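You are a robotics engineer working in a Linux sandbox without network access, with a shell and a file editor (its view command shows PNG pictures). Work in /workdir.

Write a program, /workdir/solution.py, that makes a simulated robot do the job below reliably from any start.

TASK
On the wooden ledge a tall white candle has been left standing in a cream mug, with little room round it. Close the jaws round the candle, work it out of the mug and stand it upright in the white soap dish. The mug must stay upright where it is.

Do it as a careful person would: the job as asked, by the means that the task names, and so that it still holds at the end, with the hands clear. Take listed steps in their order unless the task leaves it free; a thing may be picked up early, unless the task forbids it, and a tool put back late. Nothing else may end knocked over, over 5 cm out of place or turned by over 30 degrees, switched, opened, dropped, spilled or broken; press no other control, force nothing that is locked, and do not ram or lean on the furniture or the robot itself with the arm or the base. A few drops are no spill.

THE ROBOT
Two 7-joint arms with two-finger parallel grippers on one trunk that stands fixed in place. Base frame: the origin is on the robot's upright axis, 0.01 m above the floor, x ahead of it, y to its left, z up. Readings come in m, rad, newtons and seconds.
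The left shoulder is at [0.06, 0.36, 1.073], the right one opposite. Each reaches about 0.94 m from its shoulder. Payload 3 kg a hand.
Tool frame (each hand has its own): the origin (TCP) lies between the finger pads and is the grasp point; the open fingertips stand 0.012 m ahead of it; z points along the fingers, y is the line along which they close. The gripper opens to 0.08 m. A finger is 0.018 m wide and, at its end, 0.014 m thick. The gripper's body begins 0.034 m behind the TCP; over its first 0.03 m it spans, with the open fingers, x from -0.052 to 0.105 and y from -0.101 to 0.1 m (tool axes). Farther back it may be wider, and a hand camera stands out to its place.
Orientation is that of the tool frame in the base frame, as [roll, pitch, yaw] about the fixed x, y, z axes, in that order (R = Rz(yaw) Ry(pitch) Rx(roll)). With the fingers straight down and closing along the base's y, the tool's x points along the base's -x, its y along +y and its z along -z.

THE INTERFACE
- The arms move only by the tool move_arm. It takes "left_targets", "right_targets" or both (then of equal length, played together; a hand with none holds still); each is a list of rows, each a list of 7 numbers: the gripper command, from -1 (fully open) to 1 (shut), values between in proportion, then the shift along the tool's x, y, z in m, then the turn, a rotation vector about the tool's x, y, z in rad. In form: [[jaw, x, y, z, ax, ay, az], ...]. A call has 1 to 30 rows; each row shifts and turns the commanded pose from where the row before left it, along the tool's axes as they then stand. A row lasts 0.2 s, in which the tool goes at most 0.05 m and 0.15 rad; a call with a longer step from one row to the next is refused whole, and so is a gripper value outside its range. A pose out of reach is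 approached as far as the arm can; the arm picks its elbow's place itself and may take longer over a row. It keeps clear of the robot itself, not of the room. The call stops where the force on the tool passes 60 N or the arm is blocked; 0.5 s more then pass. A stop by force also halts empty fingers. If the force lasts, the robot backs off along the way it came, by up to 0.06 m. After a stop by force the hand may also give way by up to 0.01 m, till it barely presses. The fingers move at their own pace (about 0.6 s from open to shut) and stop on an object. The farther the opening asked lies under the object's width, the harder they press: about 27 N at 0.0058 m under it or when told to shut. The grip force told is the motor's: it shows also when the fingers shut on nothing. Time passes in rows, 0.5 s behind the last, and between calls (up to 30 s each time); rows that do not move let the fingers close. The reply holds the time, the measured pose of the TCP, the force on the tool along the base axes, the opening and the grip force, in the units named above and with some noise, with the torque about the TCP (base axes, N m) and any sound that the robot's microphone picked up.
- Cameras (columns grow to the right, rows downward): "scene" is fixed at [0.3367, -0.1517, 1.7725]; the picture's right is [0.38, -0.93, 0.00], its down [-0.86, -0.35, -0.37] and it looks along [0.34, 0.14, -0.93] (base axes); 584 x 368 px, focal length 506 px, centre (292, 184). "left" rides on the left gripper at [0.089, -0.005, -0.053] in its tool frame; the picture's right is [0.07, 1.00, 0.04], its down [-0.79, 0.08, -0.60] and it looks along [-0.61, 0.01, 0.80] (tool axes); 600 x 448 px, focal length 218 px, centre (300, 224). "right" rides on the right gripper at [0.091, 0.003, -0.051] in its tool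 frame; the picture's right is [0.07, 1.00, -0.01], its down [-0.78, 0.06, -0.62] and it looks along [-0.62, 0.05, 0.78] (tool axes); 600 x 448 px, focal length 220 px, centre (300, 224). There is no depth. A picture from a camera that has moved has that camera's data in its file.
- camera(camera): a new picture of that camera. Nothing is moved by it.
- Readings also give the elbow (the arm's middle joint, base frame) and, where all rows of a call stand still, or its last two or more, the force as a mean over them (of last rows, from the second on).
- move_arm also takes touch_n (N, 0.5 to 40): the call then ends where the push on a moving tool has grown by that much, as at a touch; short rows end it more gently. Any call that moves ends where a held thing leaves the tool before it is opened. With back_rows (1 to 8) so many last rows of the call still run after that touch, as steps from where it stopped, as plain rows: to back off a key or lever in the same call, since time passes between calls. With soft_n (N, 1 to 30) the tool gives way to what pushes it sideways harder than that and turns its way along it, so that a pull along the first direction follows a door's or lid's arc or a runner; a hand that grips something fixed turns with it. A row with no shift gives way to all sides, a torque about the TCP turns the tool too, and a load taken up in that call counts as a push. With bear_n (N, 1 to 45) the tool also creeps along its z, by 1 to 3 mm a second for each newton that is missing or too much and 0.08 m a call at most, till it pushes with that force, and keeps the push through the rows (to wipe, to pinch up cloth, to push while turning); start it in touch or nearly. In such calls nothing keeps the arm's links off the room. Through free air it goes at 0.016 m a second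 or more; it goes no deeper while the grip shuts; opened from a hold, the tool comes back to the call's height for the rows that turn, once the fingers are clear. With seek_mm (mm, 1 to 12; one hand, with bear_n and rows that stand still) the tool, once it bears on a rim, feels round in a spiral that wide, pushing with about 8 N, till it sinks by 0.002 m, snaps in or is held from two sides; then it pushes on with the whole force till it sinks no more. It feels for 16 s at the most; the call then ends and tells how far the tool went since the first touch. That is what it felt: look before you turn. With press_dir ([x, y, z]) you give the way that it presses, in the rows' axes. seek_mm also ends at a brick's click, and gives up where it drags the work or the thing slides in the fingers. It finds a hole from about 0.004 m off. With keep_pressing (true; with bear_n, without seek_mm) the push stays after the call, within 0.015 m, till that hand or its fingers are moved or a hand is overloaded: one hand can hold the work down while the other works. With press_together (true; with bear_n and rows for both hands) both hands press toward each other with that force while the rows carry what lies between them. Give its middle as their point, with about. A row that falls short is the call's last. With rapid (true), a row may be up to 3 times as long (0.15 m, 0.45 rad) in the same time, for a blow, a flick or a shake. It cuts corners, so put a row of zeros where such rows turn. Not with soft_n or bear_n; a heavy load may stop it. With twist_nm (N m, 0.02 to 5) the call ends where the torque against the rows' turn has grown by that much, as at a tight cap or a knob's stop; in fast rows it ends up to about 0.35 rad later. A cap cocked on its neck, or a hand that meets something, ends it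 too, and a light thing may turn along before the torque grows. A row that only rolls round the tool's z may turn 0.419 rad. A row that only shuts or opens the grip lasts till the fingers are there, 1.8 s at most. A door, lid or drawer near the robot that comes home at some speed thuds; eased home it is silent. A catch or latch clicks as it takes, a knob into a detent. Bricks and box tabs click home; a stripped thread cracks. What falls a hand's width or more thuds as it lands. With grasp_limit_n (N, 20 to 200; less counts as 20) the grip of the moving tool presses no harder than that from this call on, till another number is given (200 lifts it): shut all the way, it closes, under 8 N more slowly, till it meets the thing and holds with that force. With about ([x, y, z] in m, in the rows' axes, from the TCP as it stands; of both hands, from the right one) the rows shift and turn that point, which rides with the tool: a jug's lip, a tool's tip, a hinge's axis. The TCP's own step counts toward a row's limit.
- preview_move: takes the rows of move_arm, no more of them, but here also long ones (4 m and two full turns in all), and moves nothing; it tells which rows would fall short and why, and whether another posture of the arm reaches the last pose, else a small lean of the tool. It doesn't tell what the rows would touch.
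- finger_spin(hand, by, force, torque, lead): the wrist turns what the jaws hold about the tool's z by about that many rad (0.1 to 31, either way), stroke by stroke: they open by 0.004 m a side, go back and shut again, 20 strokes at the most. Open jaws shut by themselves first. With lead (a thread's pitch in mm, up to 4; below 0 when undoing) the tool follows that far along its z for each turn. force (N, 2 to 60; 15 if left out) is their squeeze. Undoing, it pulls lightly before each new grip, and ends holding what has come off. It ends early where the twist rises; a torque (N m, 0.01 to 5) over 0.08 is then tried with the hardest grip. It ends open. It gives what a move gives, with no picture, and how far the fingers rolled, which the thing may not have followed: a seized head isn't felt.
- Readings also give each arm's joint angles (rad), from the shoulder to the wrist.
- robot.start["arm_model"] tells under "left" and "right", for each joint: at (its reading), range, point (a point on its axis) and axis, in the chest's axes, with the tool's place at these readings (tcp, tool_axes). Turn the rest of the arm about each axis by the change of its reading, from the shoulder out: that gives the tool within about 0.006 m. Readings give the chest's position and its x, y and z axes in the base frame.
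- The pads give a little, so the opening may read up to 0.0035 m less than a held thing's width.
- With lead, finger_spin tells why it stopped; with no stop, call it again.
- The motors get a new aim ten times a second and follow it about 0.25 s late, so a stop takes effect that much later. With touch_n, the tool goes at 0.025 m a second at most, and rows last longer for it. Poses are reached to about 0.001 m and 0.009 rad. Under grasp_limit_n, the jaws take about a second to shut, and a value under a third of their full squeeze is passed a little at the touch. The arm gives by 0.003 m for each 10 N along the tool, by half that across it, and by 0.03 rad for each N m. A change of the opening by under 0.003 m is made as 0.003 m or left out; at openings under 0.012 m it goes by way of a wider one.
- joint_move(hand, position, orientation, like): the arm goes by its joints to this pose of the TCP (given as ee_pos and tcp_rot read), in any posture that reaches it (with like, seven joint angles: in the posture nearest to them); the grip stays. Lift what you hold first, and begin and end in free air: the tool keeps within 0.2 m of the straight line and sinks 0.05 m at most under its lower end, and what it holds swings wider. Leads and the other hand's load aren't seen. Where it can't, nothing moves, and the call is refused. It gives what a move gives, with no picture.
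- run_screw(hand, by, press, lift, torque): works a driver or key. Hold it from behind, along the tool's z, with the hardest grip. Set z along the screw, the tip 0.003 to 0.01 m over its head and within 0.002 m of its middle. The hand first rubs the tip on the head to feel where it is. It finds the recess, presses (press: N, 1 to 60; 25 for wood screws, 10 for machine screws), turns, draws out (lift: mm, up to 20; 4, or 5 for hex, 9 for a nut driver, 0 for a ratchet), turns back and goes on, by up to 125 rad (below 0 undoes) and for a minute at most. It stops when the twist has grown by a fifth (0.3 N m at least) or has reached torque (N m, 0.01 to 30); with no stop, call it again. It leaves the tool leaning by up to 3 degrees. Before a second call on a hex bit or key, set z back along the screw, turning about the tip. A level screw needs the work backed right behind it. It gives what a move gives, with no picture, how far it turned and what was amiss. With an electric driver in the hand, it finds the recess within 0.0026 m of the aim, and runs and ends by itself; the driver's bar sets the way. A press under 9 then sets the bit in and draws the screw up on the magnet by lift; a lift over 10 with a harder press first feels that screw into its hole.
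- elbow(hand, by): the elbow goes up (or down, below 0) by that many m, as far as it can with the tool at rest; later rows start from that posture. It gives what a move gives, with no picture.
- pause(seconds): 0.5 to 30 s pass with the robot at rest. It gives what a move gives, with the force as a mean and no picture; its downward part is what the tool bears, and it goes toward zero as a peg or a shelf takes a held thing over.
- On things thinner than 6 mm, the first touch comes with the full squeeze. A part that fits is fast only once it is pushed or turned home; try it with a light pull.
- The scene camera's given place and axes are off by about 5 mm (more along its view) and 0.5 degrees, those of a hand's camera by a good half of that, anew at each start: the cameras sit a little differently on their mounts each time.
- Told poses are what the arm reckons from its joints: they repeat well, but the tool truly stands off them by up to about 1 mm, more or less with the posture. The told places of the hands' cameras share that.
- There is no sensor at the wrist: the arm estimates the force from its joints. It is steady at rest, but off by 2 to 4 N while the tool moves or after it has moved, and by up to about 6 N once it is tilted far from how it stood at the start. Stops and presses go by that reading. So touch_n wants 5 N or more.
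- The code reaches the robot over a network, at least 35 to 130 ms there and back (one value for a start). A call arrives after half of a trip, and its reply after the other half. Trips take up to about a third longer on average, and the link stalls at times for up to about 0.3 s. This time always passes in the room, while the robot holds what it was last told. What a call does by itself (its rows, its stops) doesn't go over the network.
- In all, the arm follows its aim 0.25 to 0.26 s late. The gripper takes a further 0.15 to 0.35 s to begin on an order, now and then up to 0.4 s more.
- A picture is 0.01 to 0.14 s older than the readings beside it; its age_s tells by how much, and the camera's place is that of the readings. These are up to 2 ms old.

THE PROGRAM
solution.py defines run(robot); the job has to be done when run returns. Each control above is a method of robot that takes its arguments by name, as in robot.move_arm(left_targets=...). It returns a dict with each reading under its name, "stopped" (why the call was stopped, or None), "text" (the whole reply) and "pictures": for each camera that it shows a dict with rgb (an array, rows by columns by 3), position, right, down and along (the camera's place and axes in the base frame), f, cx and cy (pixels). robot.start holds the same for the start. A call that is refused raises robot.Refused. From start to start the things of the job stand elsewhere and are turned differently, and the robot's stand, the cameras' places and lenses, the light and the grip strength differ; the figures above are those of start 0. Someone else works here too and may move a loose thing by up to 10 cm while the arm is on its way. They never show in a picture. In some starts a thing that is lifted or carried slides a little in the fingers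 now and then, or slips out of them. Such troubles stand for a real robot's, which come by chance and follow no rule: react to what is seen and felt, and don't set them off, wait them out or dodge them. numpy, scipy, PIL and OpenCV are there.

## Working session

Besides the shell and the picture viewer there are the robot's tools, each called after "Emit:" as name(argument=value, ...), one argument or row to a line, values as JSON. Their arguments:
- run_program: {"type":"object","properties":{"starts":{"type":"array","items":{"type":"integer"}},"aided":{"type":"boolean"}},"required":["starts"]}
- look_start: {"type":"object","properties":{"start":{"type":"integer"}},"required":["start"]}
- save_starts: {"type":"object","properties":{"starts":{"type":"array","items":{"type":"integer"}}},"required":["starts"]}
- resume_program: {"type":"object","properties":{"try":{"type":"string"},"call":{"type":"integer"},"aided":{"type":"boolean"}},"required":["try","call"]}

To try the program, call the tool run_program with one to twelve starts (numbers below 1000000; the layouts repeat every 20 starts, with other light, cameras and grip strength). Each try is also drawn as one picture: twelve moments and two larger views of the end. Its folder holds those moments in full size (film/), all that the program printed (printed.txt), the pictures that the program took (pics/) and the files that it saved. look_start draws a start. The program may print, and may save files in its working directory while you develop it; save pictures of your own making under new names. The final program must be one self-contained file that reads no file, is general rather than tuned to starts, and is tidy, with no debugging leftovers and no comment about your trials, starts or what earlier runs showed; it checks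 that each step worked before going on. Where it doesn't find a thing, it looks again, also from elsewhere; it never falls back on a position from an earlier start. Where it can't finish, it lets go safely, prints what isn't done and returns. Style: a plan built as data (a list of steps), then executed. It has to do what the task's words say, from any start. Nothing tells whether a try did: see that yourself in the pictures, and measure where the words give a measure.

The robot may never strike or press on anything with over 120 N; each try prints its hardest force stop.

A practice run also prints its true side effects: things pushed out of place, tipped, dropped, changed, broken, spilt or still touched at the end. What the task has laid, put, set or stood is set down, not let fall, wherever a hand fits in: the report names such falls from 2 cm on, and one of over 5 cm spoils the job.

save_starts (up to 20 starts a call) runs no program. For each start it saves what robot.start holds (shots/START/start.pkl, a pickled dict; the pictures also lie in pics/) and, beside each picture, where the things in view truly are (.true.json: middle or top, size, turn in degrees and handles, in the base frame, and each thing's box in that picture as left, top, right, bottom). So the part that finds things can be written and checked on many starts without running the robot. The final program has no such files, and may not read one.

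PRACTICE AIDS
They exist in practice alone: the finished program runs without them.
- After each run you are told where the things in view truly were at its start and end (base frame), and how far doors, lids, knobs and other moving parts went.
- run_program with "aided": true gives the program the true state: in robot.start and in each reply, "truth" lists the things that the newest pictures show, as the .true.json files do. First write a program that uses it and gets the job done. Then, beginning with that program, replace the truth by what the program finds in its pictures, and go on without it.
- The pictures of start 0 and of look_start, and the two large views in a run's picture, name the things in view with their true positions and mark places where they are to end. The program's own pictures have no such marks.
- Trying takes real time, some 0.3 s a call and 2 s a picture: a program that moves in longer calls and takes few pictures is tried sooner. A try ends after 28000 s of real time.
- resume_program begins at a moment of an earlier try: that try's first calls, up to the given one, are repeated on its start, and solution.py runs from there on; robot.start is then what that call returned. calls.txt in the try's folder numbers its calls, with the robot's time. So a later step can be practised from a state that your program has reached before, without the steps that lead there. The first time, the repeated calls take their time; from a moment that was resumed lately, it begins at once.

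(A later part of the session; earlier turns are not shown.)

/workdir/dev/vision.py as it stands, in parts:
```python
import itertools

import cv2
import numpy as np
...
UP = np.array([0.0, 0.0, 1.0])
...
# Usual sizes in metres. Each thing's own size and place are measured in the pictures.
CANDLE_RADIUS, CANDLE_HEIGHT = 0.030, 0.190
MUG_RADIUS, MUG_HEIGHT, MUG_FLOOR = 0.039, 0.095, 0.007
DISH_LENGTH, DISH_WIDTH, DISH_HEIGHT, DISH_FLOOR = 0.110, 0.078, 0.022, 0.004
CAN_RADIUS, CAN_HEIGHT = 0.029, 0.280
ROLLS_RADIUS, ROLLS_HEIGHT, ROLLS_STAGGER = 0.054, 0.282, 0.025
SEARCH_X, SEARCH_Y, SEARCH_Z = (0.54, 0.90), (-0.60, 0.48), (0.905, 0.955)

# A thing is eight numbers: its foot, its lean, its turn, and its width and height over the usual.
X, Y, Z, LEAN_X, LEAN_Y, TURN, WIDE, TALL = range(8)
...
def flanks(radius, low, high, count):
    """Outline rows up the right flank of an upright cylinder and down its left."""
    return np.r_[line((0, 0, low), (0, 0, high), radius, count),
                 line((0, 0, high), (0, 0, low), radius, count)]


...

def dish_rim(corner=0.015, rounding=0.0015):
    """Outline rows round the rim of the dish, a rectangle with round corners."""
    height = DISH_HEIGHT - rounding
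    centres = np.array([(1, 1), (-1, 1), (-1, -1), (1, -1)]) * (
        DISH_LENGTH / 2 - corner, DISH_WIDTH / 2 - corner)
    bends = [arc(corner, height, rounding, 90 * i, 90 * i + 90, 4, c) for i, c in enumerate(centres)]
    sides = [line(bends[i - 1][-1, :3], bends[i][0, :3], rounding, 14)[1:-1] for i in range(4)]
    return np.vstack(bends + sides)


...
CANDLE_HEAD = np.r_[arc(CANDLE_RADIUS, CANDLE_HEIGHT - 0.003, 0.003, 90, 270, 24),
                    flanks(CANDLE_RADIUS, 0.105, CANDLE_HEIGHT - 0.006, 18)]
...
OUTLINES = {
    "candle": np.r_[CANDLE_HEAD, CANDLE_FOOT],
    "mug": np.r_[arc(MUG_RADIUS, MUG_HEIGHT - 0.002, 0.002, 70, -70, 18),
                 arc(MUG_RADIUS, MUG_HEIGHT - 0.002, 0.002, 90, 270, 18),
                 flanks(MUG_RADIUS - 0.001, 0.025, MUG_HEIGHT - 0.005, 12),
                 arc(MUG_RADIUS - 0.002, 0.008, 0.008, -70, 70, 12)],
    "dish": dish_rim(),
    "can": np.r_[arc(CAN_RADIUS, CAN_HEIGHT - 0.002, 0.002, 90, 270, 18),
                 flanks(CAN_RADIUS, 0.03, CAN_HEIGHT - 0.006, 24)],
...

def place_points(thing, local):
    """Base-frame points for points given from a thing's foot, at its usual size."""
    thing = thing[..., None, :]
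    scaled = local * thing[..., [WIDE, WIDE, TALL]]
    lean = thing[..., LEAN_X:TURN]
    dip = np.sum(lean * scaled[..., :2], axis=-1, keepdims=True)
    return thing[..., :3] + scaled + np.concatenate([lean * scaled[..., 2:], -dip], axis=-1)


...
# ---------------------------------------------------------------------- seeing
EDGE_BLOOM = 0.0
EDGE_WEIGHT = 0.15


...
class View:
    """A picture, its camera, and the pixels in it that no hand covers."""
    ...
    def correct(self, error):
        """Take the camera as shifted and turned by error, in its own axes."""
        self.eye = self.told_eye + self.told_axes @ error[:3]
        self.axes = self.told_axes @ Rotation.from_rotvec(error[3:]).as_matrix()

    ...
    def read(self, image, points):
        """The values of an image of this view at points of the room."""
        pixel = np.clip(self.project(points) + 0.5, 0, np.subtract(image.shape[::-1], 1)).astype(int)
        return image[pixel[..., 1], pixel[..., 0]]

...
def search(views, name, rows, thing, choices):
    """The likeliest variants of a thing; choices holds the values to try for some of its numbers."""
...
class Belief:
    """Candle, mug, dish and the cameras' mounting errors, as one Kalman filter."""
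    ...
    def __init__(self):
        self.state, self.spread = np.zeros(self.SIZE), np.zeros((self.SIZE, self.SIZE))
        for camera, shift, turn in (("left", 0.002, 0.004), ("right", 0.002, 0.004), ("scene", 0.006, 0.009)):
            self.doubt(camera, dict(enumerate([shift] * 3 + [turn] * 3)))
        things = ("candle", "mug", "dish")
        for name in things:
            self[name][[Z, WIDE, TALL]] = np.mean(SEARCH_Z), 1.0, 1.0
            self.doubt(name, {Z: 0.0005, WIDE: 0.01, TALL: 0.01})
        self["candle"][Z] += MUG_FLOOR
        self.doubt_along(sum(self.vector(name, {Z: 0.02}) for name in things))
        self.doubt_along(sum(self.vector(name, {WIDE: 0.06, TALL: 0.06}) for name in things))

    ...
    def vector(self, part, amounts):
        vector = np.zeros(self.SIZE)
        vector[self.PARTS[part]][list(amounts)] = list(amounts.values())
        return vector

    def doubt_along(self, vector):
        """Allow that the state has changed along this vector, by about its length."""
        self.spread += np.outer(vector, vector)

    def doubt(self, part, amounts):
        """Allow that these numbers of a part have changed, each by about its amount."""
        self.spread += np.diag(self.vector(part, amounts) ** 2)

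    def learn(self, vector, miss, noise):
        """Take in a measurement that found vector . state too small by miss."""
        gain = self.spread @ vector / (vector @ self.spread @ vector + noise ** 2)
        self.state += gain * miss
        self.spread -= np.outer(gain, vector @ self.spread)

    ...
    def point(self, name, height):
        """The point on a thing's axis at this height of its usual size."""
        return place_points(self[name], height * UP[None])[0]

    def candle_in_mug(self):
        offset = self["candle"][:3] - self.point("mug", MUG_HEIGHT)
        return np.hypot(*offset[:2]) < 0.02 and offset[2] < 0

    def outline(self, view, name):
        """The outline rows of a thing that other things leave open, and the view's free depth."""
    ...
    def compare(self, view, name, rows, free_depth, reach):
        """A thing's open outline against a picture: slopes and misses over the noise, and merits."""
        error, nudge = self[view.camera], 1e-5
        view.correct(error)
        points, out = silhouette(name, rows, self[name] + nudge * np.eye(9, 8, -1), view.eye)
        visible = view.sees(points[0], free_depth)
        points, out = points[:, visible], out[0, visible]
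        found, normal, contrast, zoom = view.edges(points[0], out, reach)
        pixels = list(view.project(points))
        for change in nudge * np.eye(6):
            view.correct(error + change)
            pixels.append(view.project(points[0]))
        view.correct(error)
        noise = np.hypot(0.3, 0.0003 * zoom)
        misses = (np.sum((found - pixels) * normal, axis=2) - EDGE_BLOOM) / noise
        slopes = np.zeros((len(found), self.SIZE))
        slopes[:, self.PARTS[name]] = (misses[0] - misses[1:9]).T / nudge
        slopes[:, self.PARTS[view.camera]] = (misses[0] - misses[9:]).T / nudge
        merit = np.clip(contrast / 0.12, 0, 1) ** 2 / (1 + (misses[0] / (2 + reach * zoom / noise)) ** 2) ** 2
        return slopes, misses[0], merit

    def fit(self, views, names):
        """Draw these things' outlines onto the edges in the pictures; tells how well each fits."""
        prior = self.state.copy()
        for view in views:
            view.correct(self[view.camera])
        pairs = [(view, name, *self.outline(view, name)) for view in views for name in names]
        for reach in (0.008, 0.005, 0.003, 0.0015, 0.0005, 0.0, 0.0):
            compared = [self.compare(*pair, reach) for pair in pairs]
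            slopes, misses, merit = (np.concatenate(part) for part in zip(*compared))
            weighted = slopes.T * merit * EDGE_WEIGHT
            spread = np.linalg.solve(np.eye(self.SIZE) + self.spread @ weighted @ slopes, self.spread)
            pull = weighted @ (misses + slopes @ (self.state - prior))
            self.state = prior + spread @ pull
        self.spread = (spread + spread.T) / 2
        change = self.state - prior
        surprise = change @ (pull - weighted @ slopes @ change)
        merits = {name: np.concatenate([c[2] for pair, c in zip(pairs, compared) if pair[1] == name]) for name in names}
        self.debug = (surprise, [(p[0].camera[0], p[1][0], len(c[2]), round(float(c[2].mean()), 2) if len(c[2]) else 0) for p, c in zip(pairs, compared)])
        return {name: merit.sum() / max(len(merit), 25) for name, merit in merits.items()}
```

```bash
cd /workdir && python3 - <<'E'
import re
v=open('dev/vision.py').read()
v=v.replace('''import itertools

import cv2''','''"""Take the candle out of the mug and stand it upright in the soap dish.

Candle, mug and dish are measured by fitting their outlines to the edges in the pictures.
The right hand takes the candle from the side; the left hand's camera watches. PLAN, at the
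end of the file, lists the steps. Lengths are in metres, angles in radians, forces in newtons.
"""
import copy
import itertools
from collections import Counter, namedtuple

import cv2''')
v=v.replace('''CAN_RADIUS, CAN_HEIGHT = 0.029, 0.280
ROLLS_RADIUS, ROLLS_HEIGHT, ROLLS_STAGGER = 0.054, 0.282, 0.025
SEARCH_X, SEARCH_Y, SEARCH_Z = (0.54, 0.90), (-0.60, 0.48), (0.905, 0.955)
''','''FLOORS = {"mug": MUG_FLOOR, "dish": DISH_FLOOR}
RIMS = {"mug": MUG_HEIGHT, "dish": DISH_HEIGHT}
''')
v=v.replace('CANDLE_RADIUS, CANDLE_HEIGHT = 0.030, 0.190','CANDLE_RADIUS, CANDLE_HEIGHT = 0.0302, 0.190').replace('corner=0.015,','corner=0.0165,')
v=v[:v.index('    "can": np.r_')]+v[v.index('}\n\n\ndef place_points'):]
v=v.replace('''                 flanks(MUG_RADIUS - 0.001, 0.025, MUG_HEIGHT - 0.005, 12),
''','''                 flanks(MUG_RADIUS - 0.0005, 0.06, MUG_HEIGHT - 0.005, 6),
                 flanks(MUG_RADIUS - 0.0013, 0.025, 0.055, 6),
''')
v=v.replace('''EDGE_BLOOM = 0.0
EDGE_WEIGHT = 0.15
''','''SEARCH_X, SEARCH_Y, SEARCH_Z = (0.54, 0.90), (-0.60, 0.36), (0.92, 0.94)
SHIFT_REACH = 0.13      # how far round its last place a thing is looked for
EDGE_WEIGHT = 0.15      # neighbouring edge points share most of their error
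GOOD_FIT = 0.55         # share of an outline that has to lie on edges
BETTER_FIT = 0.1        # by how much a new place has to fit better than the last one
''')
v=v.replace("(np.sum((found - pixels) * normal, axis=2) - EDGE_BLOOM) / noise","np.sum((found - pixels) * normal, axis=2) / noise")
v=v[:v.index('    def fit(self')]
v+='''    def fit(self, views, names, rise=0.0):
        """Draw outlines onto the edges, beginning rise higher than believed; tells how well each fits."""
        prior = self.state.copy()
        for name in THINGS:
            self[name][Z] += rise
        for view in views:
            view.correct(self[view.camera])
        pairs = [(view, name, *self.outline(view, name)) for view in views for name in names]
        for reach in (0.008, 0.005, 0.003, 0.0015, 0.0005, 0.0, 0.0):
            compared = [self.compare(*pair, reach) for pair in pairs]
            slopes, misses, merits = (np.concatenate(part) for part in zip(*compared))
            weighted = slopes.T * merits * EDGE_WEIGHT
            spread = np.linalg.solve(np.eye(self.SIZE) + self.spread @ weighted @ slopes, self.spread)
            self.state = prior + spread @ weighted @ (misses + slopes @ (self.state - prior))
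        self.spread = (spread + spread.T) / 2
        owners = np.repeat([pair[1] for pair in pairs], [len(part[2]) for part in compared])
        return np.array([merits[owners == name].sum() / max(np.sum(owners == name), 20) for name in names])

    def shifted(self, names, place):
        """A copy in which the first of these things stands at a new place, and the others went along."""
        other = copy.deepcopy(self)
        for axis in (X, Y):
            together = sum(self.vector(name, {axis: 1.0}) for name in names)
            other.state += together * (place[axis] - self[names[0]][axis])
            other.doubt_along(0.02 * together)
        if "dish" in names:
            other["dish"][TURN] = place[TURN]
            other.doubt("dish", {TURN: 0.2})
        if "candle" in names:
            other.doubt("candle", {X: 0.002, Y: 0.002, LEAN_X: 0.002, LEAN_Y: 0.002})
        return other


def locate(belief, views, names, anywhere):
    """Look for things that stand together, at their last place and elsewhere.

    Returns the new belief and whether they have moved, or None if they are not to be seen.
    """
    lead = belief[names[0]]
    bounds = (SEARCH_X, SEARCH_Y) if anywhere else lead[:2, None] + (-SHIFT_REACH, SHIFT_REACH)
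    choices = {axis: np.arange(*bounds[axis], 0.012) for axis in (X, Y)}
    if anywhere:
        choices[Z] = np.add(SEARCH_Z, lead[Z] - belief["dish"][Z])
    if "dish" in names:
        choices[TURN] = np.arange(10) * np.pi / 10
    for view in views:
        view.correct(belief[view.camera])
    places = search(views, names[0], CANDLE_HEAD if "candle" in names else OUTLINES[names[0]], lead, choices)
    guesses = [copy.deepcopy(belief)] + [belief.shifted(names, place) for place in places]
    merits = np.array([guess.fit(views, names, place[Z] - lead[Z]).mean()
                       for guess, place in zip(guesses, [lead, *places])])
    best = np.argmax(merits) if merits.max() > merits[0] + BETTER_FIT else 0
    #DBG note('  ', [v.camera[0] for v in views], names, merits.round(2))
    return (guesses[best], best > 0) if merits[best] > GOOD_FIT else None
'''
v=v.replace('''        things = ("candle", "mug", "dish")
''','').replace('for name in things','for name in THINGS').replace('# A thing is eight numbers','THINGS = ("candle", "mug", "dish")\n\n# A thing is eight numbers').replace('DISH_HEIGHT}\n\nTHINGS','DISH_HEIGHT}\nTHINGS')
v+='''

# ---------------------------------------------------------------------- moving
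OPEN, SHUT = -1.0, 1.0
BRISK, GENTLE, CREEP = 0.03, 0.01, 0.003    # way per row
TURN_PER_ROW, ROWS_PER_CALL = 0.12, 30
RIGHT_SHOULDER = np.array([0.06, -0.36])
WRIST_BEND = 0.28       # a level hand has to point this far inward of the line from its shoulder
LEVEL_POSTURE = [-0.2, 0.0, 0.4, 2.4, 2.5, 0.8, 0.2]


class Setback(Exception):
    """A step did not do what it should."""


class Lost(Setback):
    """A thing has to be searched for anew."""


def require(condition, complaint):
    if not condition:
        raise Setback(complaint)


def bearing(way):
    return np.arctan2(way[1], way[0])


def level(heading, pitch=0.0):
    """Tool axes with the fingers along heading, dipped by pitch, and the camera on top."""
    return Rotation.from_euler("ZY", [heading, pitch]).as_matrix() @ [[0, 0, 1], [0, -1, 0], [1, 0, 0]]


def downward(heading, lean):
    """Tool axes with the fingers down, leaning towards heading, where the camera looks."""
    return Rotation.from_euler("ZY", [heading, -lean]).as_matrix() @ np.diag([-1.0, 1.0, -1.0])


def heading_at(point):
    """The way that the level right hand points when it works at this point."""
    return bearing(point[:2] - RIGHT_SHOULDER) + WRIST_BEND


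class Arms:
    """The robot's controls in terms of base-frame poses, and its newest readings."""

    def __init__(self, robot):
        self.robot, self.reading = robot, robot.start
        self.jaws = {"left": OPEN, "right": OPEN}

    def pose(self, hand):
        return (np.array(self.reading[f"{hand}_ee_pos"]),
                Rotation.from_euler("xyz", self.reading[f"{hand}_tcp_rot"]).as_matrix())

    def opening(self, hand):
        return self.reading[f"{hand}_grip_width"]

    def look(self, *cameras):
        hands = [(*self.pose(hand), self.opening(hand)) for hand in self.jaws]
        return [View(camera, self.robot.camera(camera=camera)["pictures"][camera], hands)
                for camera in cameras]

    def glide(self, hand, position, rotation, pace, **options):
        """Go straight towards a pose; tells why the hand was stopped, if it was."""
        here, axes = self.pose(hand)
        way, turn = position - here, Rotation.from_matrix(axes.T @ rotation).as_rotvec()
        count = 1 + int(max(np.linalg.norm(way) / pace, np.linalg.norm(turn) / TURN_PER_ROW))
        shifts = Rotation.from_rotvec(np.outer(np.arange(count), -turn / count)).apply(way @ axes / count)
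        rows = np.c_[np.full(count, self.jaws[hand]), shifts, np.tile(turn / count, (count, 1))].tolist()
        for first in range(0, count, ROWS_PER_CALL):
            self.reading = self.robot.move_arm(**{f"{hand}_targets": rows[first:first + ROWS_PER_CALL]},
                                               **options)
            if self.reading["stopped"]:
                break
        return self.reading["stopped"]

    def move(self, hand, position, rotation, pace=BRISK, **options):
        """Go straight to a pose, and make sure that the hand got there."""
        stopped = self.glide(hand, position, rotation, pace, **options)
        require(not stopped, stopped)
        require(np.linalg.norm(self.pose(hand)[0] - position) < 0.015, f"the {hand} hand fell short")

    def swing_right(self, position, rotation):
        """Bring the right arm by its joints into the posture in which its hand is level."""
        self.reading = self.robot.joint_move(
            hand="right", position=list(position), like=LEVEL_POSTURE,
            orientation=Rotation.from_matrix(rotation).as_euler("xyz").tolist())
        require(not self.reading["stopped"], self.reading["stopped"])

    def set_right_jaws(self, command):
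        self.jaws["right"] = command
        self.reading = self.robot.move_arm(right_targets=[[command, 0, 0, 0, 0, 0, 0]] * 3)


# --------------------------------------------------------------------- the job
# Free places in front of the ledge to look from: the left hand's position and heading, then the right's.
LOOKOUTS = [((0.40, 0.13, 1.29), -0.3, (0.48, -0.33, 1.25), 0.4),
            ((0.40, 0.02, 1.25), -0.1, (0.48, -0.43, 1.22), 0.25),
            ((0.38, 0.17, 1.33), -0.5, (0.48, -0.24, 1.22), 0.6)]
# From where the left hand watches the dish: how far to its side, and how high above it.
WATCH_POSTS = [(0.35, 0.24), (0.35, 0.24), (0.30, 0.30), (0.42, 0.33)]
WATCH_X, WATCH_Y_LIMIT = 0.41, 0.17
# From where the right hand looks at a point: how far short of it, how high above it, and its pitch.
DISH_STANDOFFS = [(0.17, 0.23, 0.35), (0.10, 0.12, 0.0)]
CANDLE_STANDOFFS = [(0.14, 0.07, 0.0), (0.065, 0.0, 0.0)]
FINAL_STANDOFFS = [(0.16, 0.05, 0.0), (0.18, 0.10, 0.2)]
# Shifts across the dish to try when the candle's foot meets the rim.
NUDGES = [0.0, 0.0, 0.0035, -0.0035]

GRIP_OVER_RIM = 0.055   # keeps the body of the hand above the mug
GRIP_SHORT = 0.005      # keeps the candle off the palm
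SHORTEST_HOLD = 0.025   # least length of candle above the grip to carry it with
LIFT_STAGE = 0.07
CLEARANCE = 0.03        # of the candle's foot over a rim that it crosses
HOVER = 0.008           # of the foot over the rim at the last look before setting down
SEATED = 0.005          # how near to a floor the foot has to be to stand on it
TOUCH_FORCE, PULL_FORCE = 8, 15


class Job:
    """The steps of the job, and what is known while it goes on."""

    def __init__(self, robot):
        self.arms, self.belief = Arms(robot), Belief()
        self.lookouts, self.watch_posts = itertools.cycle(LOOKOUTS), itertools.cycle(WATCH_POSTS)
        self.final_standoffs, self.nudges = itertools.cycle(FINAL_STANDOFFS), itertools.cycle(NUDGES)
        self.held_at = None     # while the candle is held: the hand's pose that the belief refers to
        self.taken_from = None  # while the candle is being lifted: where its foot stood

    def find(self, views, *groups, anywhere=False):
        """Update the belief by the first of these groups of things that shows; tells if it moved."""
        for names in groups:
            found = locate(self.belief, views, names, anywhere)
            if found:
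                self.belief, moved = found
                return moved
        raise Lost(f"the {groups[0][0]} is not to be seen")

    def stand_off(self, point, short, above, pitch, **options):
        """Point the right hand at a point from some way off."""
        heading = heading_at(point)
        self.arms.move("right", point - short * level(heading)[:, 2] + above * UP,
                       level(heading, pitch), **options)

    def back_off(self, way):
        position, rotation = self.arms.pose("right")
        self.arms.move("right", position - way * rotation[:, 2], rotation, 2 * GENTLE)

    def rim(self, holder):
        return self.belief.point(holder, RIMS[holder])

    def floor(self, holder):
        return self.belief.point(holder, FLOORS[holder])

    def grip_point(self):
        candle = self.belief["candle"]
        return self.belief.point("candle", (self.rim("mug")[2] + GRIP_OVER_RIM - candle[Z]) / candle[TALL])

    def holding(self):
        width = 2 * CANDLE_RADIUS * self.belief["candle"][WIDE]
        return self.arms.jaws["right"] == SHUT and abs(self.arms.opening("right") - width) < 0.007

    def check_hold(self):
        """Measure how the candle sits in the jaws now; tells how much of it stands above them."""
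        if not self.holding():
            raise Lost("the candle has slipped out of the jaws")
        (before, axes), (position, rotation) = self.held_at, self.arms.pose("right")
        self.held_at = position, rotation
        belief, turn = self.belief, rotation @ axes.T
        belief.carry(turn, position - turn @ before)
        # Between the pads the candle may slide down, creep along the fingers, and swing.
        (x, y), below = rotation[:2, 2], position[2] - belief["candle"][Z]
        belief.doubt("candle", {Z: 0.005})
        belief.doubt_along(0.001 * belief.vector("candle", {X: x, Y: y}))
        belief.doubt_along(0.01 * belief.vector("candle", {X: -below * x, Y: -below * y, LEAN_X: x, LEAN_Y: y}))
        views = self.arms.look("right")
        views[0].correct(belief["right"])
        heights = {Z: belief["candle"][Z] + np.arange(-0.06, 0.02, 0.004)}
        belief["candle"][Z] = search(views, "candle", CANDLE_HEAD, belief["candle"], heights)[0, Z]
        merit = belief.fit(views, ["candle"])[0]
        #DBG note('   hold', round(merit, 2), round(belief.point("candle", CANDLE_HEIGHT)[2] - position[2], 4))
        require(merit > GOOD_FIT, "the candle does not show clearly in the jaws")
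        return belief.point("candle", CANDLE_HEIGHT)[2] - position[2]

    def pose_for(self, foot):
        """The pose of the right hand that has the held candle upright, with its foot here."""
        (position, rotation), candle = self.held_at, self.belief["candle"]
        turn = (Rotation.from_rotvec((heading_at(foot) - bearing(rotation[:, 2])) * UP)
                * Rotation.from_rotvec([candle[LEAN_Y], -candle[LEAN_X], 0.0])).as_matrix()
        return foot + turn @ (position - candle[:3]), turn @ rotation

    def bring_over(self, holder):
        """Carry the candle to just above a holder, high where it passes the mug and low elsewhere."""
        foot, goal = self.belief["candle"][:3].copy(), self.rim(holder) + CLEARANCE * UP
        mug = self.rim("mug") + CLEARANCE * UP
        way = np.linspace(foot, goal, 40)
        by_mug = way[np.linalg.norm(way[:, :2] - mug[:2], axis=1) < MUG_RADIUS + CANDLE_RADIUS + CLEARANCE / 2]
        corners = [(*foot[:2], mug[2]), (*by_mug[-1, :2], mug[2])] if len(by_mug) else [(*foot[:2], goal[2])]
        for corner in np.array([*corners, goal]):
            if np.linalg.norm(corner - self.belief["candle"][:3]) > SEATED:
                self.arms.move("right", *self.pose_for(corner), 2 * GENTLE)
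                self.check_hold()

    def lower_onto(self, floor):
        """Lower the candle until it touches, and make sure that it is this floor that it stands on."""
        self.arms.glide("right", *self.pose_for(floor - 2 * SEATED * UP), CREEP, touch_n=TOUCH_FORCE)
        self.check_hold()
        #DBG note('   seat', round(1000 * (self.belief["candle"][Z] - floor[2]), 1))
        require(abs(self.belief["candle"][Z] - floor[2]) < SEATED, "the candle did not come down on the floor")

    def prepare(self):
        left, _, right, heading = LOOKOUTS[0]
        self.arms.move("left", left, self.arms.pose("left")[1])
        self.arms.move("right", np.add(right, (-0.04, 0.0, 0.04)), self.arms.pose("right")[1])
        self.arms.swing_right(right, level(heading, 0.35))

    def survey(self):
        left, left_heading, right, right_heading = next(self.lookouts)
        self.arms.move("left", left, downward(left_heading, 0.35))
        self.arms.move("right", right, level(right_heading, 0.35))
        views, self.belief = self.arms.look("scene", "left", "right"), Belief()
        self.find(views, ["dish"], anywhere=True)
        self.find(views, ["candle", "mug"], ["candle"], anywhere=True)
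        if not self.belief.candle_in_mug():
            self.find(views, ["mug"], anywhere=True)

    def inspect(self):
        for standoff in DISH_STANDOFFS:
            self.stand_off(self.rim("dish"), *standoff)
            self.find(self.arms.look("right"), ["dish"])
        self.back_off(0.06)

    def reach(self):
        group = ["candle", "mug"] if self.belief.candle_in_mug() else ["candle"]
        for standoff in CANDLE_STANDOFFS:
            self.stand_off(self.grip_point(), *standoff)
            require(not self.find(self.arms.look("right"), group), "the candle has been moved")
        self.stand_off(self.grip_point(), GRIP_SHORT, 0.0, 0.0, pace=GENTLE, touch_n=TOUCH_FORCE)
        require(not self.find(self.arms.look("right"), ["candle"]), "the candle is not between the jaws")

    def grip(self):
        self.arms.set_right_jaws(SHUT)
        require(self.holding(), "the jaws did not close on the candle")
        position, rotation = self.held_at = self.arms.pose("right")
        belief, across = self.belief, rotation[:, 1]
        belief.doubt("mug", {X: 0.001, Y: 0.001})
        belief.doubt("candle", {X: 0.002, Y: 0.002, LEAN_X: 0.005, LEAN_Y: 0.005})
        # The pads have drawn the candle's axis into the plane midway between them.
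        for height in (0.0, CANDLE_HEIGHT):
            sway = dict(zip((X, Y, LEAN_X, LEAN_Y), np.r_[across[:2], height * across[:2]]))
            belief.learn(belief.vector("candle", sway), (position - belief.point("candle", height)) @ across, 0.0003)
        self.taken_from = belief["candle"][:3].copy()

    def lift(self):
        clear = self.rim("mug")[2] + CLEARANCE
        while (foot := self.belief["candle"][Z]) < clear - SEATED:
            goal = np.array([*self.taken_from[:2], min(foot + LIFT_STAGE, clear)])
            self.arms.move("right", *self.pose_for(goal), GENTLE, touch_n=PULL_FORCE)
            require(self.check_hold() > SHORTEST_HOLD, "the candle has slid too far in the jaws")
            if self.belief.candle_in_mug():
                require(not self.find(self.arms.look("left"), ["mug"]), "the mug comes along with the candle")
        self.taken_from = None

    def carry(self):
        self.check_hold()
        self.bring_over("dish")
        dish, (aside, above) = self.floor("dish"), next(self.watch_posts)
        post = np.array([WATCH_X, min(dish[1] + aside, WATCH_Y_LIMIT), dish[2] + above])
        self.arms.move("left", post, downward(bearing(dish - post), 0.45))
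        require(not self.find(self.arms.look("left"), ["dish"]), "the dish has been moved")

    def set_down(self):
        turn = self.belief["dish"][TURN]
        nudge = next(self.nudges) * np.array([-np.sin(turn), np.cos(turn), 0.0])
        self.arms.move("right", *self.pose_for(self.rim("dish") + nudge + HOVER * UP), GENTLE, touch_n=TOUCH_FORCE)
        self.check_hold()
        self.belief.fit(self.arms.look("left"), THINGS)
        self.arms.move("right", *self.pose_for(self.rim("dish") + nudge + HOVER / 2 * UP), CREEP, touch_n=TOUCH_FORCE)
        self.lower_onto(self.floor("dish") + nudge)
        require(not self.find(self.arms.look("left"), ["dish"]), "the dish has been moved")

    def release(self):
        """Open the jaws, and draw them back if they are round the candle."""
        self.held_at = self.taken_from = None
        if self.arms.jaws["right"] == SHUT:
            self.arms.set_right_jaws(OPEN)
            self.belief.doubt("candle", {X: 0.003, Y: 0.003, Z: 0.002, LEAN_X: 0.02, LEAN_Y: 0.02})
        require(self.arms.opening("right") > 0.075, "the jaws did not open")
        if np.hypot(*(self.arms.pose("right")[0] - self.belief["candle"][:3])[:2]) < 0.1:
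            self.back_off(0.09)

    def verify(self):
        self.stand_off(self.grip_point(), *next(self.final_standoffs))
        views = self.arms.look("right", "left")
        for name in THINGS:
            self.find(views, [name])
        candle = self.belief["candle"]
        offset = candle[:3] - self.floor("dish")
        #DBG note('   end', (1000 * offset).round(1), candle[LEAN_X:TURN].round(3))
        if np.hypot(*candle[LEAN_X:TURN]) > 0.05 or abs(offset[2]) > SEATED or np.hypot(*offset[:2]) > 0.025:
            raise Lost("the candle does not stand upright in the dish")

    def let_go(self):
        """Free the right hand; a held candle is first stood back where it came from."""
        if self.holding():
            self.check_hold()
            if self.taken_from is None:
                self.arms.move("left", LOOKOUTS[0][0], downward(LOOKOUTS[0][1], 0.35))
                self.find(self.arms.look("scene", "left"), ["mug"])
                self.bring_over("mug")
            floor, self.taken_from = self.floor("mug") if self.taken_from is None else self.taken_from, None
            self.lower_onto(floor)
        self.release()


# -------------------------------------------------------------------- the plan
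# After a setback the plan goes on from the step named by retry.
Step = namedtuple("Step", "name goal action holds retry")
PLAN = [
    Step("prepare", "draw the hands back and level the right one", Job.prepare, False, "prepare"),
    Step("survey", "find the candle, the mug and the soap dish", Job.survey, False, "survey"),
    Step("inspect", "measure the dish from close by", Job.inspect, False, "survey"),
    Step("reach", "bring the open jaws round the candle", Job.reach, False, "reach"),
    Step("grip", "close the jaws on the candle", Job.grip, False, "reach"),
    Step("lift", "work the candle out of the mug", Job.lift, True, "reach"),
    Step("carry", "carry the candle over the dish", Job.carry, True, "carry"),
    Step("set down", "stand the candle in the dish", Job.set_down, True, "carry"),
    Step("release", "let go and draw the hand clear", Job.release, False, "release"),
    Step("verify", "see that candle and mug stand upright", Job.verify, False, "verify"),
]
TRIES_PER_STEP, SETBACK_LIMIT = 4, 16


def run(robot):
    job, names = Job(robot), [step.name for step in PLAN]
    index, setbacks, recovering = 0, Counter(), False
    while index < len(PLAN) and sum(setbacks.values()) < SETBACK_LIMIT:
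        step = PLAN[index]
        #DBG note('==', step.name); JOB[:] = [job]
        try:
            if recovering and not step.holds:
                job.let_go()
            step.action(job)
            index, recovering = index + 1, False
        except (Setback, robot.Refused) as trouble:
            print(f"Could not {step.goal}: {trouble}.")
            setbacks[step.name] += 1
            afresh = isinstance(trouble, Lost) or setbacks[step.name] % TRIES_PER_STEP == 0
            index, recovering = min(index, names.index("survey" if afresh else step.retry)), True
    if index == len(PLAN):
        print("The candle stands upright in the soap dish.")
        return
    print("Not done: " + "; ".join(step.goal for step in PLAN[index:]) + ".")
'''
open('dev/sol.py','w').write(v)
E
cat > dev/dbg.py <<'E'


import pickle, traceback
LINES, JOB, REC, TRUTH = [], [], [], {}
def note(*a):
    LINES.append(' '.join(str(x) for x in a))
class Spy:
    def __init__(s, r):
        s.r = r; s.start = r.start; s.Refused = r.Refused; s.last = r.start; s.see(r.start)
    def see(s, o):
        TRUTH.update({x['name']: x for x in o.get('truth', [])})
    def errs(s):
        if not (JOB and 'soap dish' in TRUTH and 'tall pillar candle' in TRUTH): return ''
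        b = JOB[0].belief; c, d = TRUTH['tall pillar candle'], TRUTH['soap dish']
        return f"ec{(1000*(b.point('candle', .095)-c['centre'])).round(1)} ed{(1000*(b.point('dish', .011)-d['centre'])).round(1)}"
    def log(s, h, o, e):
        s.last = o; s.see(o)
        t = ' '.join(f"{n[:1]}{TRUTH[n]['centre']}t{TRUTH[n]['tilt']}" for n in ['tall pillar candle', 'mug', 'soap dish'] if n in TRUTH)
        note(e, o['clock'], h, o[h+'_ee_pos'], 'F', o['right_wrist_force'], 'w', o['right_grip_width'], t, (o['stopped'] or '')[:80], o.get('heard') or '')
        return o
    def pre(s):
        e = s.errs() if getattr(s, 'looked', 0) else ''; s.looked = 0; return e
    def move_arm(s, **k):
        e = s.pre(); return s.log('left' if 'left_targets' in k else 'right', s.r.move_arm(**k), e)
    def joint_move(s, **k):
        e = s.pre(); return s.log('right', s.r.joint_move(**k), e)
    def camera(s, camera):
        o = s.r.camera(camera=camera); s.see(o); s.looked = 1
        REC.append(dict(tag=[l for l in LINES if l.startswith('==')][-1][3:], cam=camera, reply=o, last={k: v for k, v in s.last.items() if k != 'pictures'}, T=dict(TRUTH), state=JOB[0].belief.state.copy(), spread=JOB[0].belief.spread.copy()))
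        return o
plain_run = run
def run(robot):
    np.set_printoptions(suppress=True)
    spy = Spy(robot)
    try:
        plain_run(spy)
    except Exception:
        note(traceback.format_exc()); print(traceback.format_exc()[-600:])
    note(spy.errs())
    open('log.txt', 'w').write('\n'.join(LINES)+'\n'); pickle.dump(REC, open('rec.pkl', 'wb'))
E
cat > dev/build.py <<'E'
import sys,re
s=open('dev/sol.py').read()
if len(sys.argv)>1:
    s=s.replace('#DBG ','')+open('dev/dbg.py').read()+''.join(open(f).read() for f in sys.argv[2:])
else:
    s=re.sub(r'(?m)^ *#DBG .*\n','',s)
open('solution.py','w').write(s)
E
python3 dev/build.py dbg && python3 -c "import solution"; df -h /workdir | tail -1; du -sh runs
```

```text
/dev/vda        252G  1.8G   80G   3% /
360M	runs
```

Emit:
run_program(
  starts=[23,0,11,9],
  aided=true,
)

```text
start 23: the program ran to its end; ended at 49 s after 44 calls; force stops 0; side effects: none; picture: runs/007_start23/film.png
truly, at the start (base frame, m): tall pillar candle middle [0.713, -0.113, 1.038], turned -23.0 degrees; soap dish middle [0.68, -0.412, 0.946], turned 72.0 degrees; mug middle [0.72, -0.097, 0.983], turned 67.0 degrees; toilet roll middle [0.702, 0.099, 1.175], turned -69.0 degrees; toilet roll middle [0.722, 0.116, 1.079], turned -19.0 degrees; air freshener can middle [0.777, 0.006, 1.07], turned 110.0 degrees; toilet roll middle [0.717, 0.129, 0.983], turned -59.0 degrees; beige face flannel middle [0.688, -0.59, 0.937], its own corners [[0.766, -0.692, 0.938], [0.789, -0.516, 0.938], [0.614, -0.492, 0.938], [0.59, -0.667, 0.938]], 100% lying open
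truly, at the end (base frame, m): tall pillar candle middle [0.68, -0.412, 1.035], turned -49.0 degrees; soap dish middle [0.681, -0.412, 0.946], turned 72.0 degrees; mug middle [0.721, -0.097, 0.983], turned 67.0 degrees; beige face flannel middle [0.688, -0.59, 0.937], its own corners [[0.766, -0.692, 0.938], [0.789, -0.516, 0.938], [0.614, -0.492, 0.938], [0.59, -0.667, 0.938]], 100% lying open; toilet roll middle [0.702, 0.099, 1.175], turned -69.0 degrees; toilet roll middle [0.722, 0.116, 1.079], turned -19.0 degrees; air freshener can middle [0.777, 0.006, 1.07], turned 110.0 degrees; toilet roll middle [0.717, 0.129, 0.983], turned -59.0 degrees
The candle stands upright in the soap dish.

start 0: the program ran to its end; ended at 51 s after 49 calls; force stops 0; side effects: none; picture: runs/007_start0/film.png
truly, at the start (base frame, m): tall pillar candle middle [0.664, -0.021, 1.018], turned -20.0 degrees; soap dish middle [0.658, -0.145, 0.931], turned 122.0 degrees; mug middle [0.67, -0.004, 0.966], turned 70.0 degrees; toilet roll middle [0.634, 0.207, 1.146], turned -67.0 degrees; toilet roll middle [0.653, 0.224, 1.056], turned -17.0 degrees; air freshener can middle [0.738, 0.104, 1.063], turned 74.0 degrees; toilet roll middle [0.648, 0.235, 0.965], turned -57.0 degrees; white hand towel middle [0.582, 0.455, 1.307], its own corners [[0.513, 0.453, 1.146], [0.531, 0.444, 0.977], [0.605, 0.547, 1.295], [0.585, 0.451, 1.685]], 10% lying open
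truly, at the end (base frame, m): tall pillar candle middle [0.657, -0.145, 1.015], turned -29.0 degrees; soap dish middle [0.658, -0.145, 0.931], turned 122.0 degrees; mug middle [0.67, -0.004, 0.966], turned 70.0 degrees; toilet roll middle [0.634, 0.207, 1.146], turned -67.0 degrees; toilet roll middle [0.653, 0.224, 1.056], turned -17.0 degrees; toilet roll middle [0.648, 0.235, 0.965], turned -57.0 degrees; air freshener can middle [0.738, 0.104, 1.063], turned 74.0 degrees; white hand towel middle [0.582, 0.455, 1.307], its own corners [[0.513, 0.453, 1.146], [0.531, 0.444, 0.977], [0.605, 0.547, 1.295], [0.585, 0.451, 1.685]], 10% lying open
Could not bring the open jaws round the candle: the candle has been moved.
The candle stands upright in the soap dish.

start 11: the program ran to its end; ended at 90 s after 80 calls; force stops 0; side effects: none; picture: runs/007_start11/film.png
truly, at the start (base frame, m): tall pillar candle middle [0.72, 0.159, 1.03], turned 3.0 degrees; soap dish middle [0.712, -0.21, 0.935], turned -40.0 degrees; mug middle [0.719, 0.178, 0.973], turned 93.0 degrees; toilet roll middle [0.602, 0.378, 1.153], turned -116.0 degrees; toilet roll middle [0.627, 0.375, 1.061], turned -66.0 degrees; air freshener can middle [0.753, 0.325, 1.063], turned 67.0 degrees; toilet roll middle [0.633, 0.387, 0.969], turned -106.0 degrees; beige face flannel middle [0.776, -0.466, 0.926], its own corners [[0.872, -0.552, 0.926], [0.863, -0.376, 0.926], [0.686, -0.383, 0.926], [0.695, -0.56, 0.926]], 100% lying open
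truly, at the end (base frame, m): tall pillar candle middle [0.713, -0.208, 1.027], turned -16.0 degrees; soap dish middle [0.713, -0.208, 0.935], turned -39.0 degrees; mug middle [0.719, 0.178, 0.973], turned 93.0 degrees; toilet roll middle [0.602, 0.378, 1.153], turned -116.0 degrees; toilet roll middle [0.627, 0.375, 1.061], turned -66.0 degrees; beige face flannel middle [0.776, -0.466, 0.926], its own corners [[0.872, -0.552, 0.926], [0.863, -0.376, 0.926], [0.686, -0.383, 0.926], [0.695, -0.56, 0.926]], 100% lying open; toilet roll middle [0.633, 0.387, 0.969], turned -106.0 degrees; air freshener can middle [0.753, 0.325, 1.063], turned 67.0 degrees
Could not bring the open jaws round the candle: the candle has been moved.
Could not bring the open jaws round the candle: the candle has been moved.
Could not bring the open jaws round the candle: the candle has been moved.
Could not bring the open jaws round the candle: the candle has been moved.
Could not stand the candle in the dish: the dish has been moved.
The candle stands upright in the soap dish.

start 9: the program ran to its end; ended at 45 s after 44 calls; force stops 0; side effects: none; picture: runs/007_start9/film.png
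truly, at the start (base frame, m): tall pillar candle middle [0.652, -0.034, 1.04], turned -18.0 degrees; soap dish middle [0.665, -0.273, 0.943], turned -163.0 degrees; mug middle [0.658, -0.016, 0.982], turned 72.0 degrees; toilet roll middle [0.635, 0.207, 1.17], turned -65.0 degrees; toilet roll middle [0.654, 0.225, 1.075], turned -15.0 degrees; air freshener can middle [0.716, 0.115, 1.076], turned 90.0 degrees; toilet roll middle [0.649, 0.237, 0.979], turned -55.0 degrees; beige face flannel middle [0.669, -0.556, 0.935], its own corners [[0.756, -0.651, 0.935], [0.765, -0.474, 0.935], [0.587, -0.464, 0.935], [0.579, -0.641, 0.935]], 100% lying open
truly, at the end (base frame, m): tall pillar candle middle [0.665, -0.273, 1.037], turned -38.0 degrees; soap dish middle [0.666, -0.273, 0.943], turned -163.0 degrees; mug middle [0.658, -0.016, 0.982], turned 72.0 degrees; toilet roll middle [0.635, 0.207, 1.17], turned -65.0 degrees; toilet roll middle [0.654, 0.225, 1.075], turned -15.0 degrees; air freshener can middle [0.716, 0.115, 1.076], turned 90.0 degrees; beige face flannel middle [0.669, -0.556, 0.935], its own corners [[0.756, -0.651, 0.935], [0.765, -0.474, 0.935], [0.587, -0.464, 0.935], [0.579, -0.641, 0.935]], 100% lying open; toilet roll middle [0.649, 0.237, 0.979], turned -55.0 degrees
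The candle stands upright in the soap dish.
```

```bash
cd /workdir && cat > dev/lg.py <<'E'
import sys,re
for f in sys.argv[1:]:
    print(f);out=''
    for l in open(f'runs/{f}/log.txt'):
        l=l.rstrip()
        if l.startswith('=='): out+='\n'+l[3:]+':'
        elif l.startswith('  '): out+=' '+re.sub(r"[',]",'',re.sub(r'\s+',' ',l.strip()))
        elif l.startswith('ec'): out+=' '+re.sub(r'\s+',' ',re.match(r'ec.*?\] ed.*?\]',l).group(0))+' |'
    print(out)
E
python3 dev/lg.py 007_start0 007_start11 007_start23 007_start9
```

```text
007_start0

prepare:
survey: [s l r] [dish] [0. 0.89 0.38 0.27] [s l r] [candle mug] [0. 0.83 0.38 0.32]
inspect: ec[-3.4 0.4 3.4] ed[-3.8 0.1 3.6] | [r] [dish] [0.93 0.95 0.4 0.27] ec[-2.7 0.3 4.4] ed[-3. 0.2 4.9] | [r] [dish] [0.93 0.93 0.44 0.24] ec[-1.1 1.2 1.4] ed[-1.3 0.7 1.4] |
reach: [r] [candle mug] [0.76 0.78 0.22 0.29] ec[-1.1 0.6 1.2] ed[-1.1 0. 1.2] | [r] [candle mug] [0.75 0.82 0.2 0.85]
reach: ec[-0.1 1. 1. ] ed[-0.8 0. 1. ] | [r] [candle mug] [0.79 0.8 0.22 0.29] ec[0. 0.8 0.8] ed[-0.5 -0.1 0.7] | [r] [candle mug] [0.82 0.83 0.23 0.53] ec[0.2 1. 0.8] ed[-0.3 0. 0.7] | [r] [candle] [0.91 0.92 0.73 0.26]
grip: ec[-0. 1.1 1. ] ed[-0.4 0.3 0.9] |
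lift: hold 0.83 0.0416 [l] [mug] [0.74 0.74 0. 0. ] ec[ 0.5 -0. 0.8] ed[-0.1 -0.1 1. ] | hold 0.73 0.0416
carry: hold 0.72 0.0416 ec[-0.2 0.8 1.2] ed[-0.2 0. 1. ] | hold 0.73 0.0415 ec[0.4 0.5 1.4] ed[-0.3 0.1 1. ] | hold 0.71 0.0416 ec[-0.4 0.4 1.7] ed[-0.3 0.1 1. ] | [l] [dish] [0.75 0. 0.3 0.4 ]
set down: ec[0.7 0.5 1.4] ed[-0.1 0.3 0.6] | hold 0.73 0.0415 ec[0. 0.7 1.3] ed[-0.1 0.4 0.4] | hold 0.88 0.0415 seat 0.3 [l] [dish] [0.64 0.73 0. 0.44]
release: ec[0.6 0.6 0.9] ed[0. 0.5 0.3] |
verify: [r l] [candle] [0.75 0.75 0.29 0.31] [r l] [mug] [0.74 0.74 0.14 0.18] [r l] [dish] [0.78 0.78 0.47 0.24] end [-0.3 0.7 0.6] [0. 0.001] ec[0.7 1.2 1.3] ed[-0. 0.4 0.5] |
007_start11

prepare:
survey: [s l r] [dish] [0. 0.91 0.23 0.41] [s l r] [candle mug] [0. 0.86 0.36 0.42]
inspect: ec[-0.6 -2. 1.3] ed[-1.8 0.8 2.1] | [r] [dish] [0.9 0.93 0.26 0.17] ec[-1. -1.2 1.1] ed[-1.9 1.5 1.6] | [r] [dish] [0.9 0.92 0.29 0.2 ] ec[ 1. -0.3 0.1] ed[0.4 0.8 0.1] |
reach: [r] [candle mug] [0.85 0.85 0.22 0.31] ec[ 1. -0.5 0. ] ed[ 0.2 0.5 -0.1] | [r] [candle mug] [0.61 0.78 0.3 0.23]
reach: ec[ 0.4 -2.9 -0.2] ed[ 0.7 0.4 -0.3] | [r] [candle mug] [0.63 0.82 0.19 0.36]
reach: ec[ 1.6 -0.5 -0.2] ed[ 0.8 0.3 -0.4] | [r] [candle mug] [0.8 0.86 0.18 0.33] ec[ 1.7 -0.1 -0.4] ed[ 0.9 0.2 -0.5] | [r] [candle mug] [0.68 0.79 0.18 0.43]
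reach: ec[ 0.8 -3.2 -0.4] ed[ 0.9 0.2 -0.6] | [r] [candle mug] [0.48 0.83 0.18 0.42]
survey: ec[ 2.4 0.5 -0.4] ed[ 1. 0.1 -0.6] | [s l r] [dish] [0. 0.93 0.93 0.27] [s l r] [candle mug] [0. 0.4 0.82 0.41]
inspect: ec[-0.4 -2.1 1.7] ed[-2. 1. 2.6] | [r] [dish] [0.91 0.91 0.41 0.31] ec[-0.7 -2.8 1.4] ed[-2.1 0.5 2.4] | [r] [dish] [0.91 0.92 0.3 0.22] ec[ 1.9 -1.9 0.2] ed[ 0.4 -0. 0.9] |
reach: [r] [candle mug] [0.82 0.82 0.16 0.49] ec[ 2.1 -1. -0.4] ed[ 1. -0.9 -0.4] | [r] [candle mug] [0.69 0.79 0.31 0.45] ec[ 2.7 -0.3 -0.2] ed[ 1.5 -0.6 -0.1] | [r] [candle] [0.89 0.91 0.34 0.67]
grip: ec[ 2.3 -0.3 0.1] ed[ 1.1 -0.5 0.2] |
lift: hold 0.99 0.0499 [l] [mug] [0.72 0.72 0.13 0.18] ec[1.1 0.5 0.4] ed[0.1 0.7 0.3] | hold 0.98 0.0499
carry: hold 0.97 0.0499 ec[ 1.1 0.6 -0.4] ed[0.1 0.8 0.3] | hold 0.95 0.0501 ec[1.2 0.7 0.1] ed[0.1 0.8 0.3] | hold 0.93 0.0445 ec[ 1. 1. -0.4] ed[0. 0.8 0.3] | [l] [dish] [0.95 0.96 0.35 0.27]
set down: ec[1. 0. 0.7] ed[0.1 0.9 0.3] | hold 0.98 0.045 ec[0.3 0.1 0.2] ed[-0.1 0.9 0.4] | hold 0.86 0.0449 seat 0.4 [l] [dish] [0.7 0.94 0.35 0.47]
carry: hold 0.88 0.0449 ec[0.4 0.5 0.5] ed[0. 0.3 0.4] | hold 0.85 0.0448 ec[0.4 0.3 0.7] ed[1. 0.3 0.4] | [l] [dish] [0.9 0.31 0. 0.22]
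set down: ec[0.4 0.3 0.7] ed[1.1 0.5 0.4] | hold 0.98 0.0444 ec[ 0.7 0.3 -0.2] ed[1.3 0.8 0.4] | hold 0.96 0.0448 seat 0.1 [l] [dish] [0.86 0.94 0.51 0.3 ]
release: ec[0.8 0.5 0.2] ed[ 0.3 -0.1 0.4] |
verify: [r l] [candle] [0.78 0.78 0.28 0.12] [r l] [mug] [0.76 0.76 0.1 0.17] [r l] [dish] [0.86 0.89 0.41 0.24] end [0.1 0.3 0.2] [-0.001 0.001] ec[0.4 0.2 1.2] ed[ 0.4 -0.2 1.2] |
007_start23

prepare:
survey: [s l r] [dish] [0. 0.86 0.15 0.3 ] [s l r] [candle mug] [0. 0.85 0.35 0.33]
inspect: ec[ 2.6 -1.3 -3. ] ed[ 3.6 -1.6 -3.3] | [r] [dish] [0.91 0.92 0.42 0.27] ec[ 1.6 -1.2 -2.1] ed[ 2. -0.4 -2. ] | [r] [dish] [0.93 0.94 0.4 0.52] ec[ 3.2 -1.1 -2. ] ed[ 3.6 -0.9 -2.3] |
reach: [r] [candle mug] [0.78 0.8 0.18 0.2 ] ec[ 2.7 0. -2.6] ed[ 2.9 -0.6 -3.1] | [r] [candle mug] [0.78 0.85 0.53 0.37] ec[ 2.4 -0.6 -2. ] ed[ 2.3 -1. -2.2] | [r] [candle] [0.94 0.94 0.66 0.27]
grip: ec[ 2. -0.8 -1.7] ed[ 1.8 -1. -1.7] |
lift: hold 0.86 0.0321 [l] [mug] [0.81 0.81 0.25 0. ] ec[ 1.1 0.6 -1.9] ed[ 1.4 0.4 -1.5] | hold 0.89 0.0323
carry: hold 0.88 0.0324 ec[ 0.8 0.2 -1.5] ed[ 1.4 0.4 -1.5] | hold 0.85 0.032 ec[ 0.4 0.5 -1.4] ed[ 1.4 0.5 -1.4] | hold 0.92 0.0324 ec[ 1.3 -0.3 -1. ] ed[ 1.4 0.5 -1.4] | [l] [dish] [0.83 0.86 0. 0.33]
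set down: ec[ 0.6 -0.3 -1.1] ed[ 1.8 0.6 -1.8] | hold 0.81 0.0325 ec[ 1.8 -0.4 -1.7] ed[ 1.7 0.5 -1.7] | hold 0.93 0.032 seat -0.2 [l] [dish] [0.68 0.6 0.26 0.24]
release: ec[ 1.8 0.1 -1.7] ed[ 1.7 0.5 -1.7] |
verify: [r l] [candle] [0.72 0.72 0.23 0.36] [r l] [mug] [0.8 0.8 0.17 0.2 ] [r l] [dish] [0.72 0.74 0.65 0.47] end [ 0.2 -0.2 0.2] [ 0.001 -0. ] ec[ 1.7 0.2 -0.9] ed[ 0.4 0.4 -1.1] |
007_start9

prepare:
survey: [s l r] [dish] [0. 0.91 0.91 0.42] [s l r] [candle mug] [0. 0.84 0.32 0.27]
inspect: ec[-2.9 -0.7 -1. ] ed[-2.8 -0.8 -0.5] | [r] [dish] [0.91 0.91 0.16 0.35] ec[-2.2 -0.6 -1.6] ed[-1.8 -1.2 -1.3] | [r] [dish] [0.91 0.91 0.28 0.24] ec[-0.6 -0.1 -3.1] ed[ 0. -1.5 -3.3] |
reach: [r] [candle mug] [0.85 0.85 0.23 0.19] ec[ 0.7 0.3 -1.3] ed[ 1.3 0.2 -1. ] | [r] [candle mug] [0.79 0.86 0.13 0.46] ec[ 0.9 0.1 -1.3] ed[ 1.1 -0.1 -0.7] | [r] [candle] [0.92 0.92 0.71 0.21]
grip: ec[ 0.5 -0.1 -1. ] ed[ 0.7 -0.2 -0.4] |
lift: hold 0.95 0.0522 [l] [mug] [0.71 0.71 0. 0. ] ec[-0.1 0.6 -1.2] ed[ 0.5 0. -0.4] | hold 0.97 0.0518
carry: hold 0.97 0.0518 ec[ 0.3 -0.2 -1.2] ed[ 0.6 -0. -0.4] | hold 0.97 0.0522 ec[ 0.1 -0.5 -0.9] ed[ 0.6 -0. -0.4] | hold 0.98 0.0521 ec[ 0.1 0.1 -0.6] ed[ 0.6 -0. -0.4] | [l] [dish] [0.8 0.82 0. 0.23]
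set down: ec[ 0.1 0.1 -0.6] ed[ 0.5 -0. -0.3] | hold 0.97 0.052 ec[ 0.1 -0.2 -0.8] ed[ 0.2 -0.2 -0.2] | hold 0.95 0.0517 seat -0.6 [l] [dish] [0.68 0.68 0.68 0.19]
release: ec[ 0.4 0.1 -1.4] ed[ 0.2 -0.2 -0.3] |
verify: [r l] [candle] [0.77 0.77 0.24 0.28] [r l] [mug] [0.83 0.83 0.22 0.19] [r l] [dish] [0.66 0.83 0.51 0.39] end [-0.3 0.1 -0.1] [-0.002 -0.001] ec[ 0.5 0.5 -0.7] ed[-0. 0.5 -0.1] |
```

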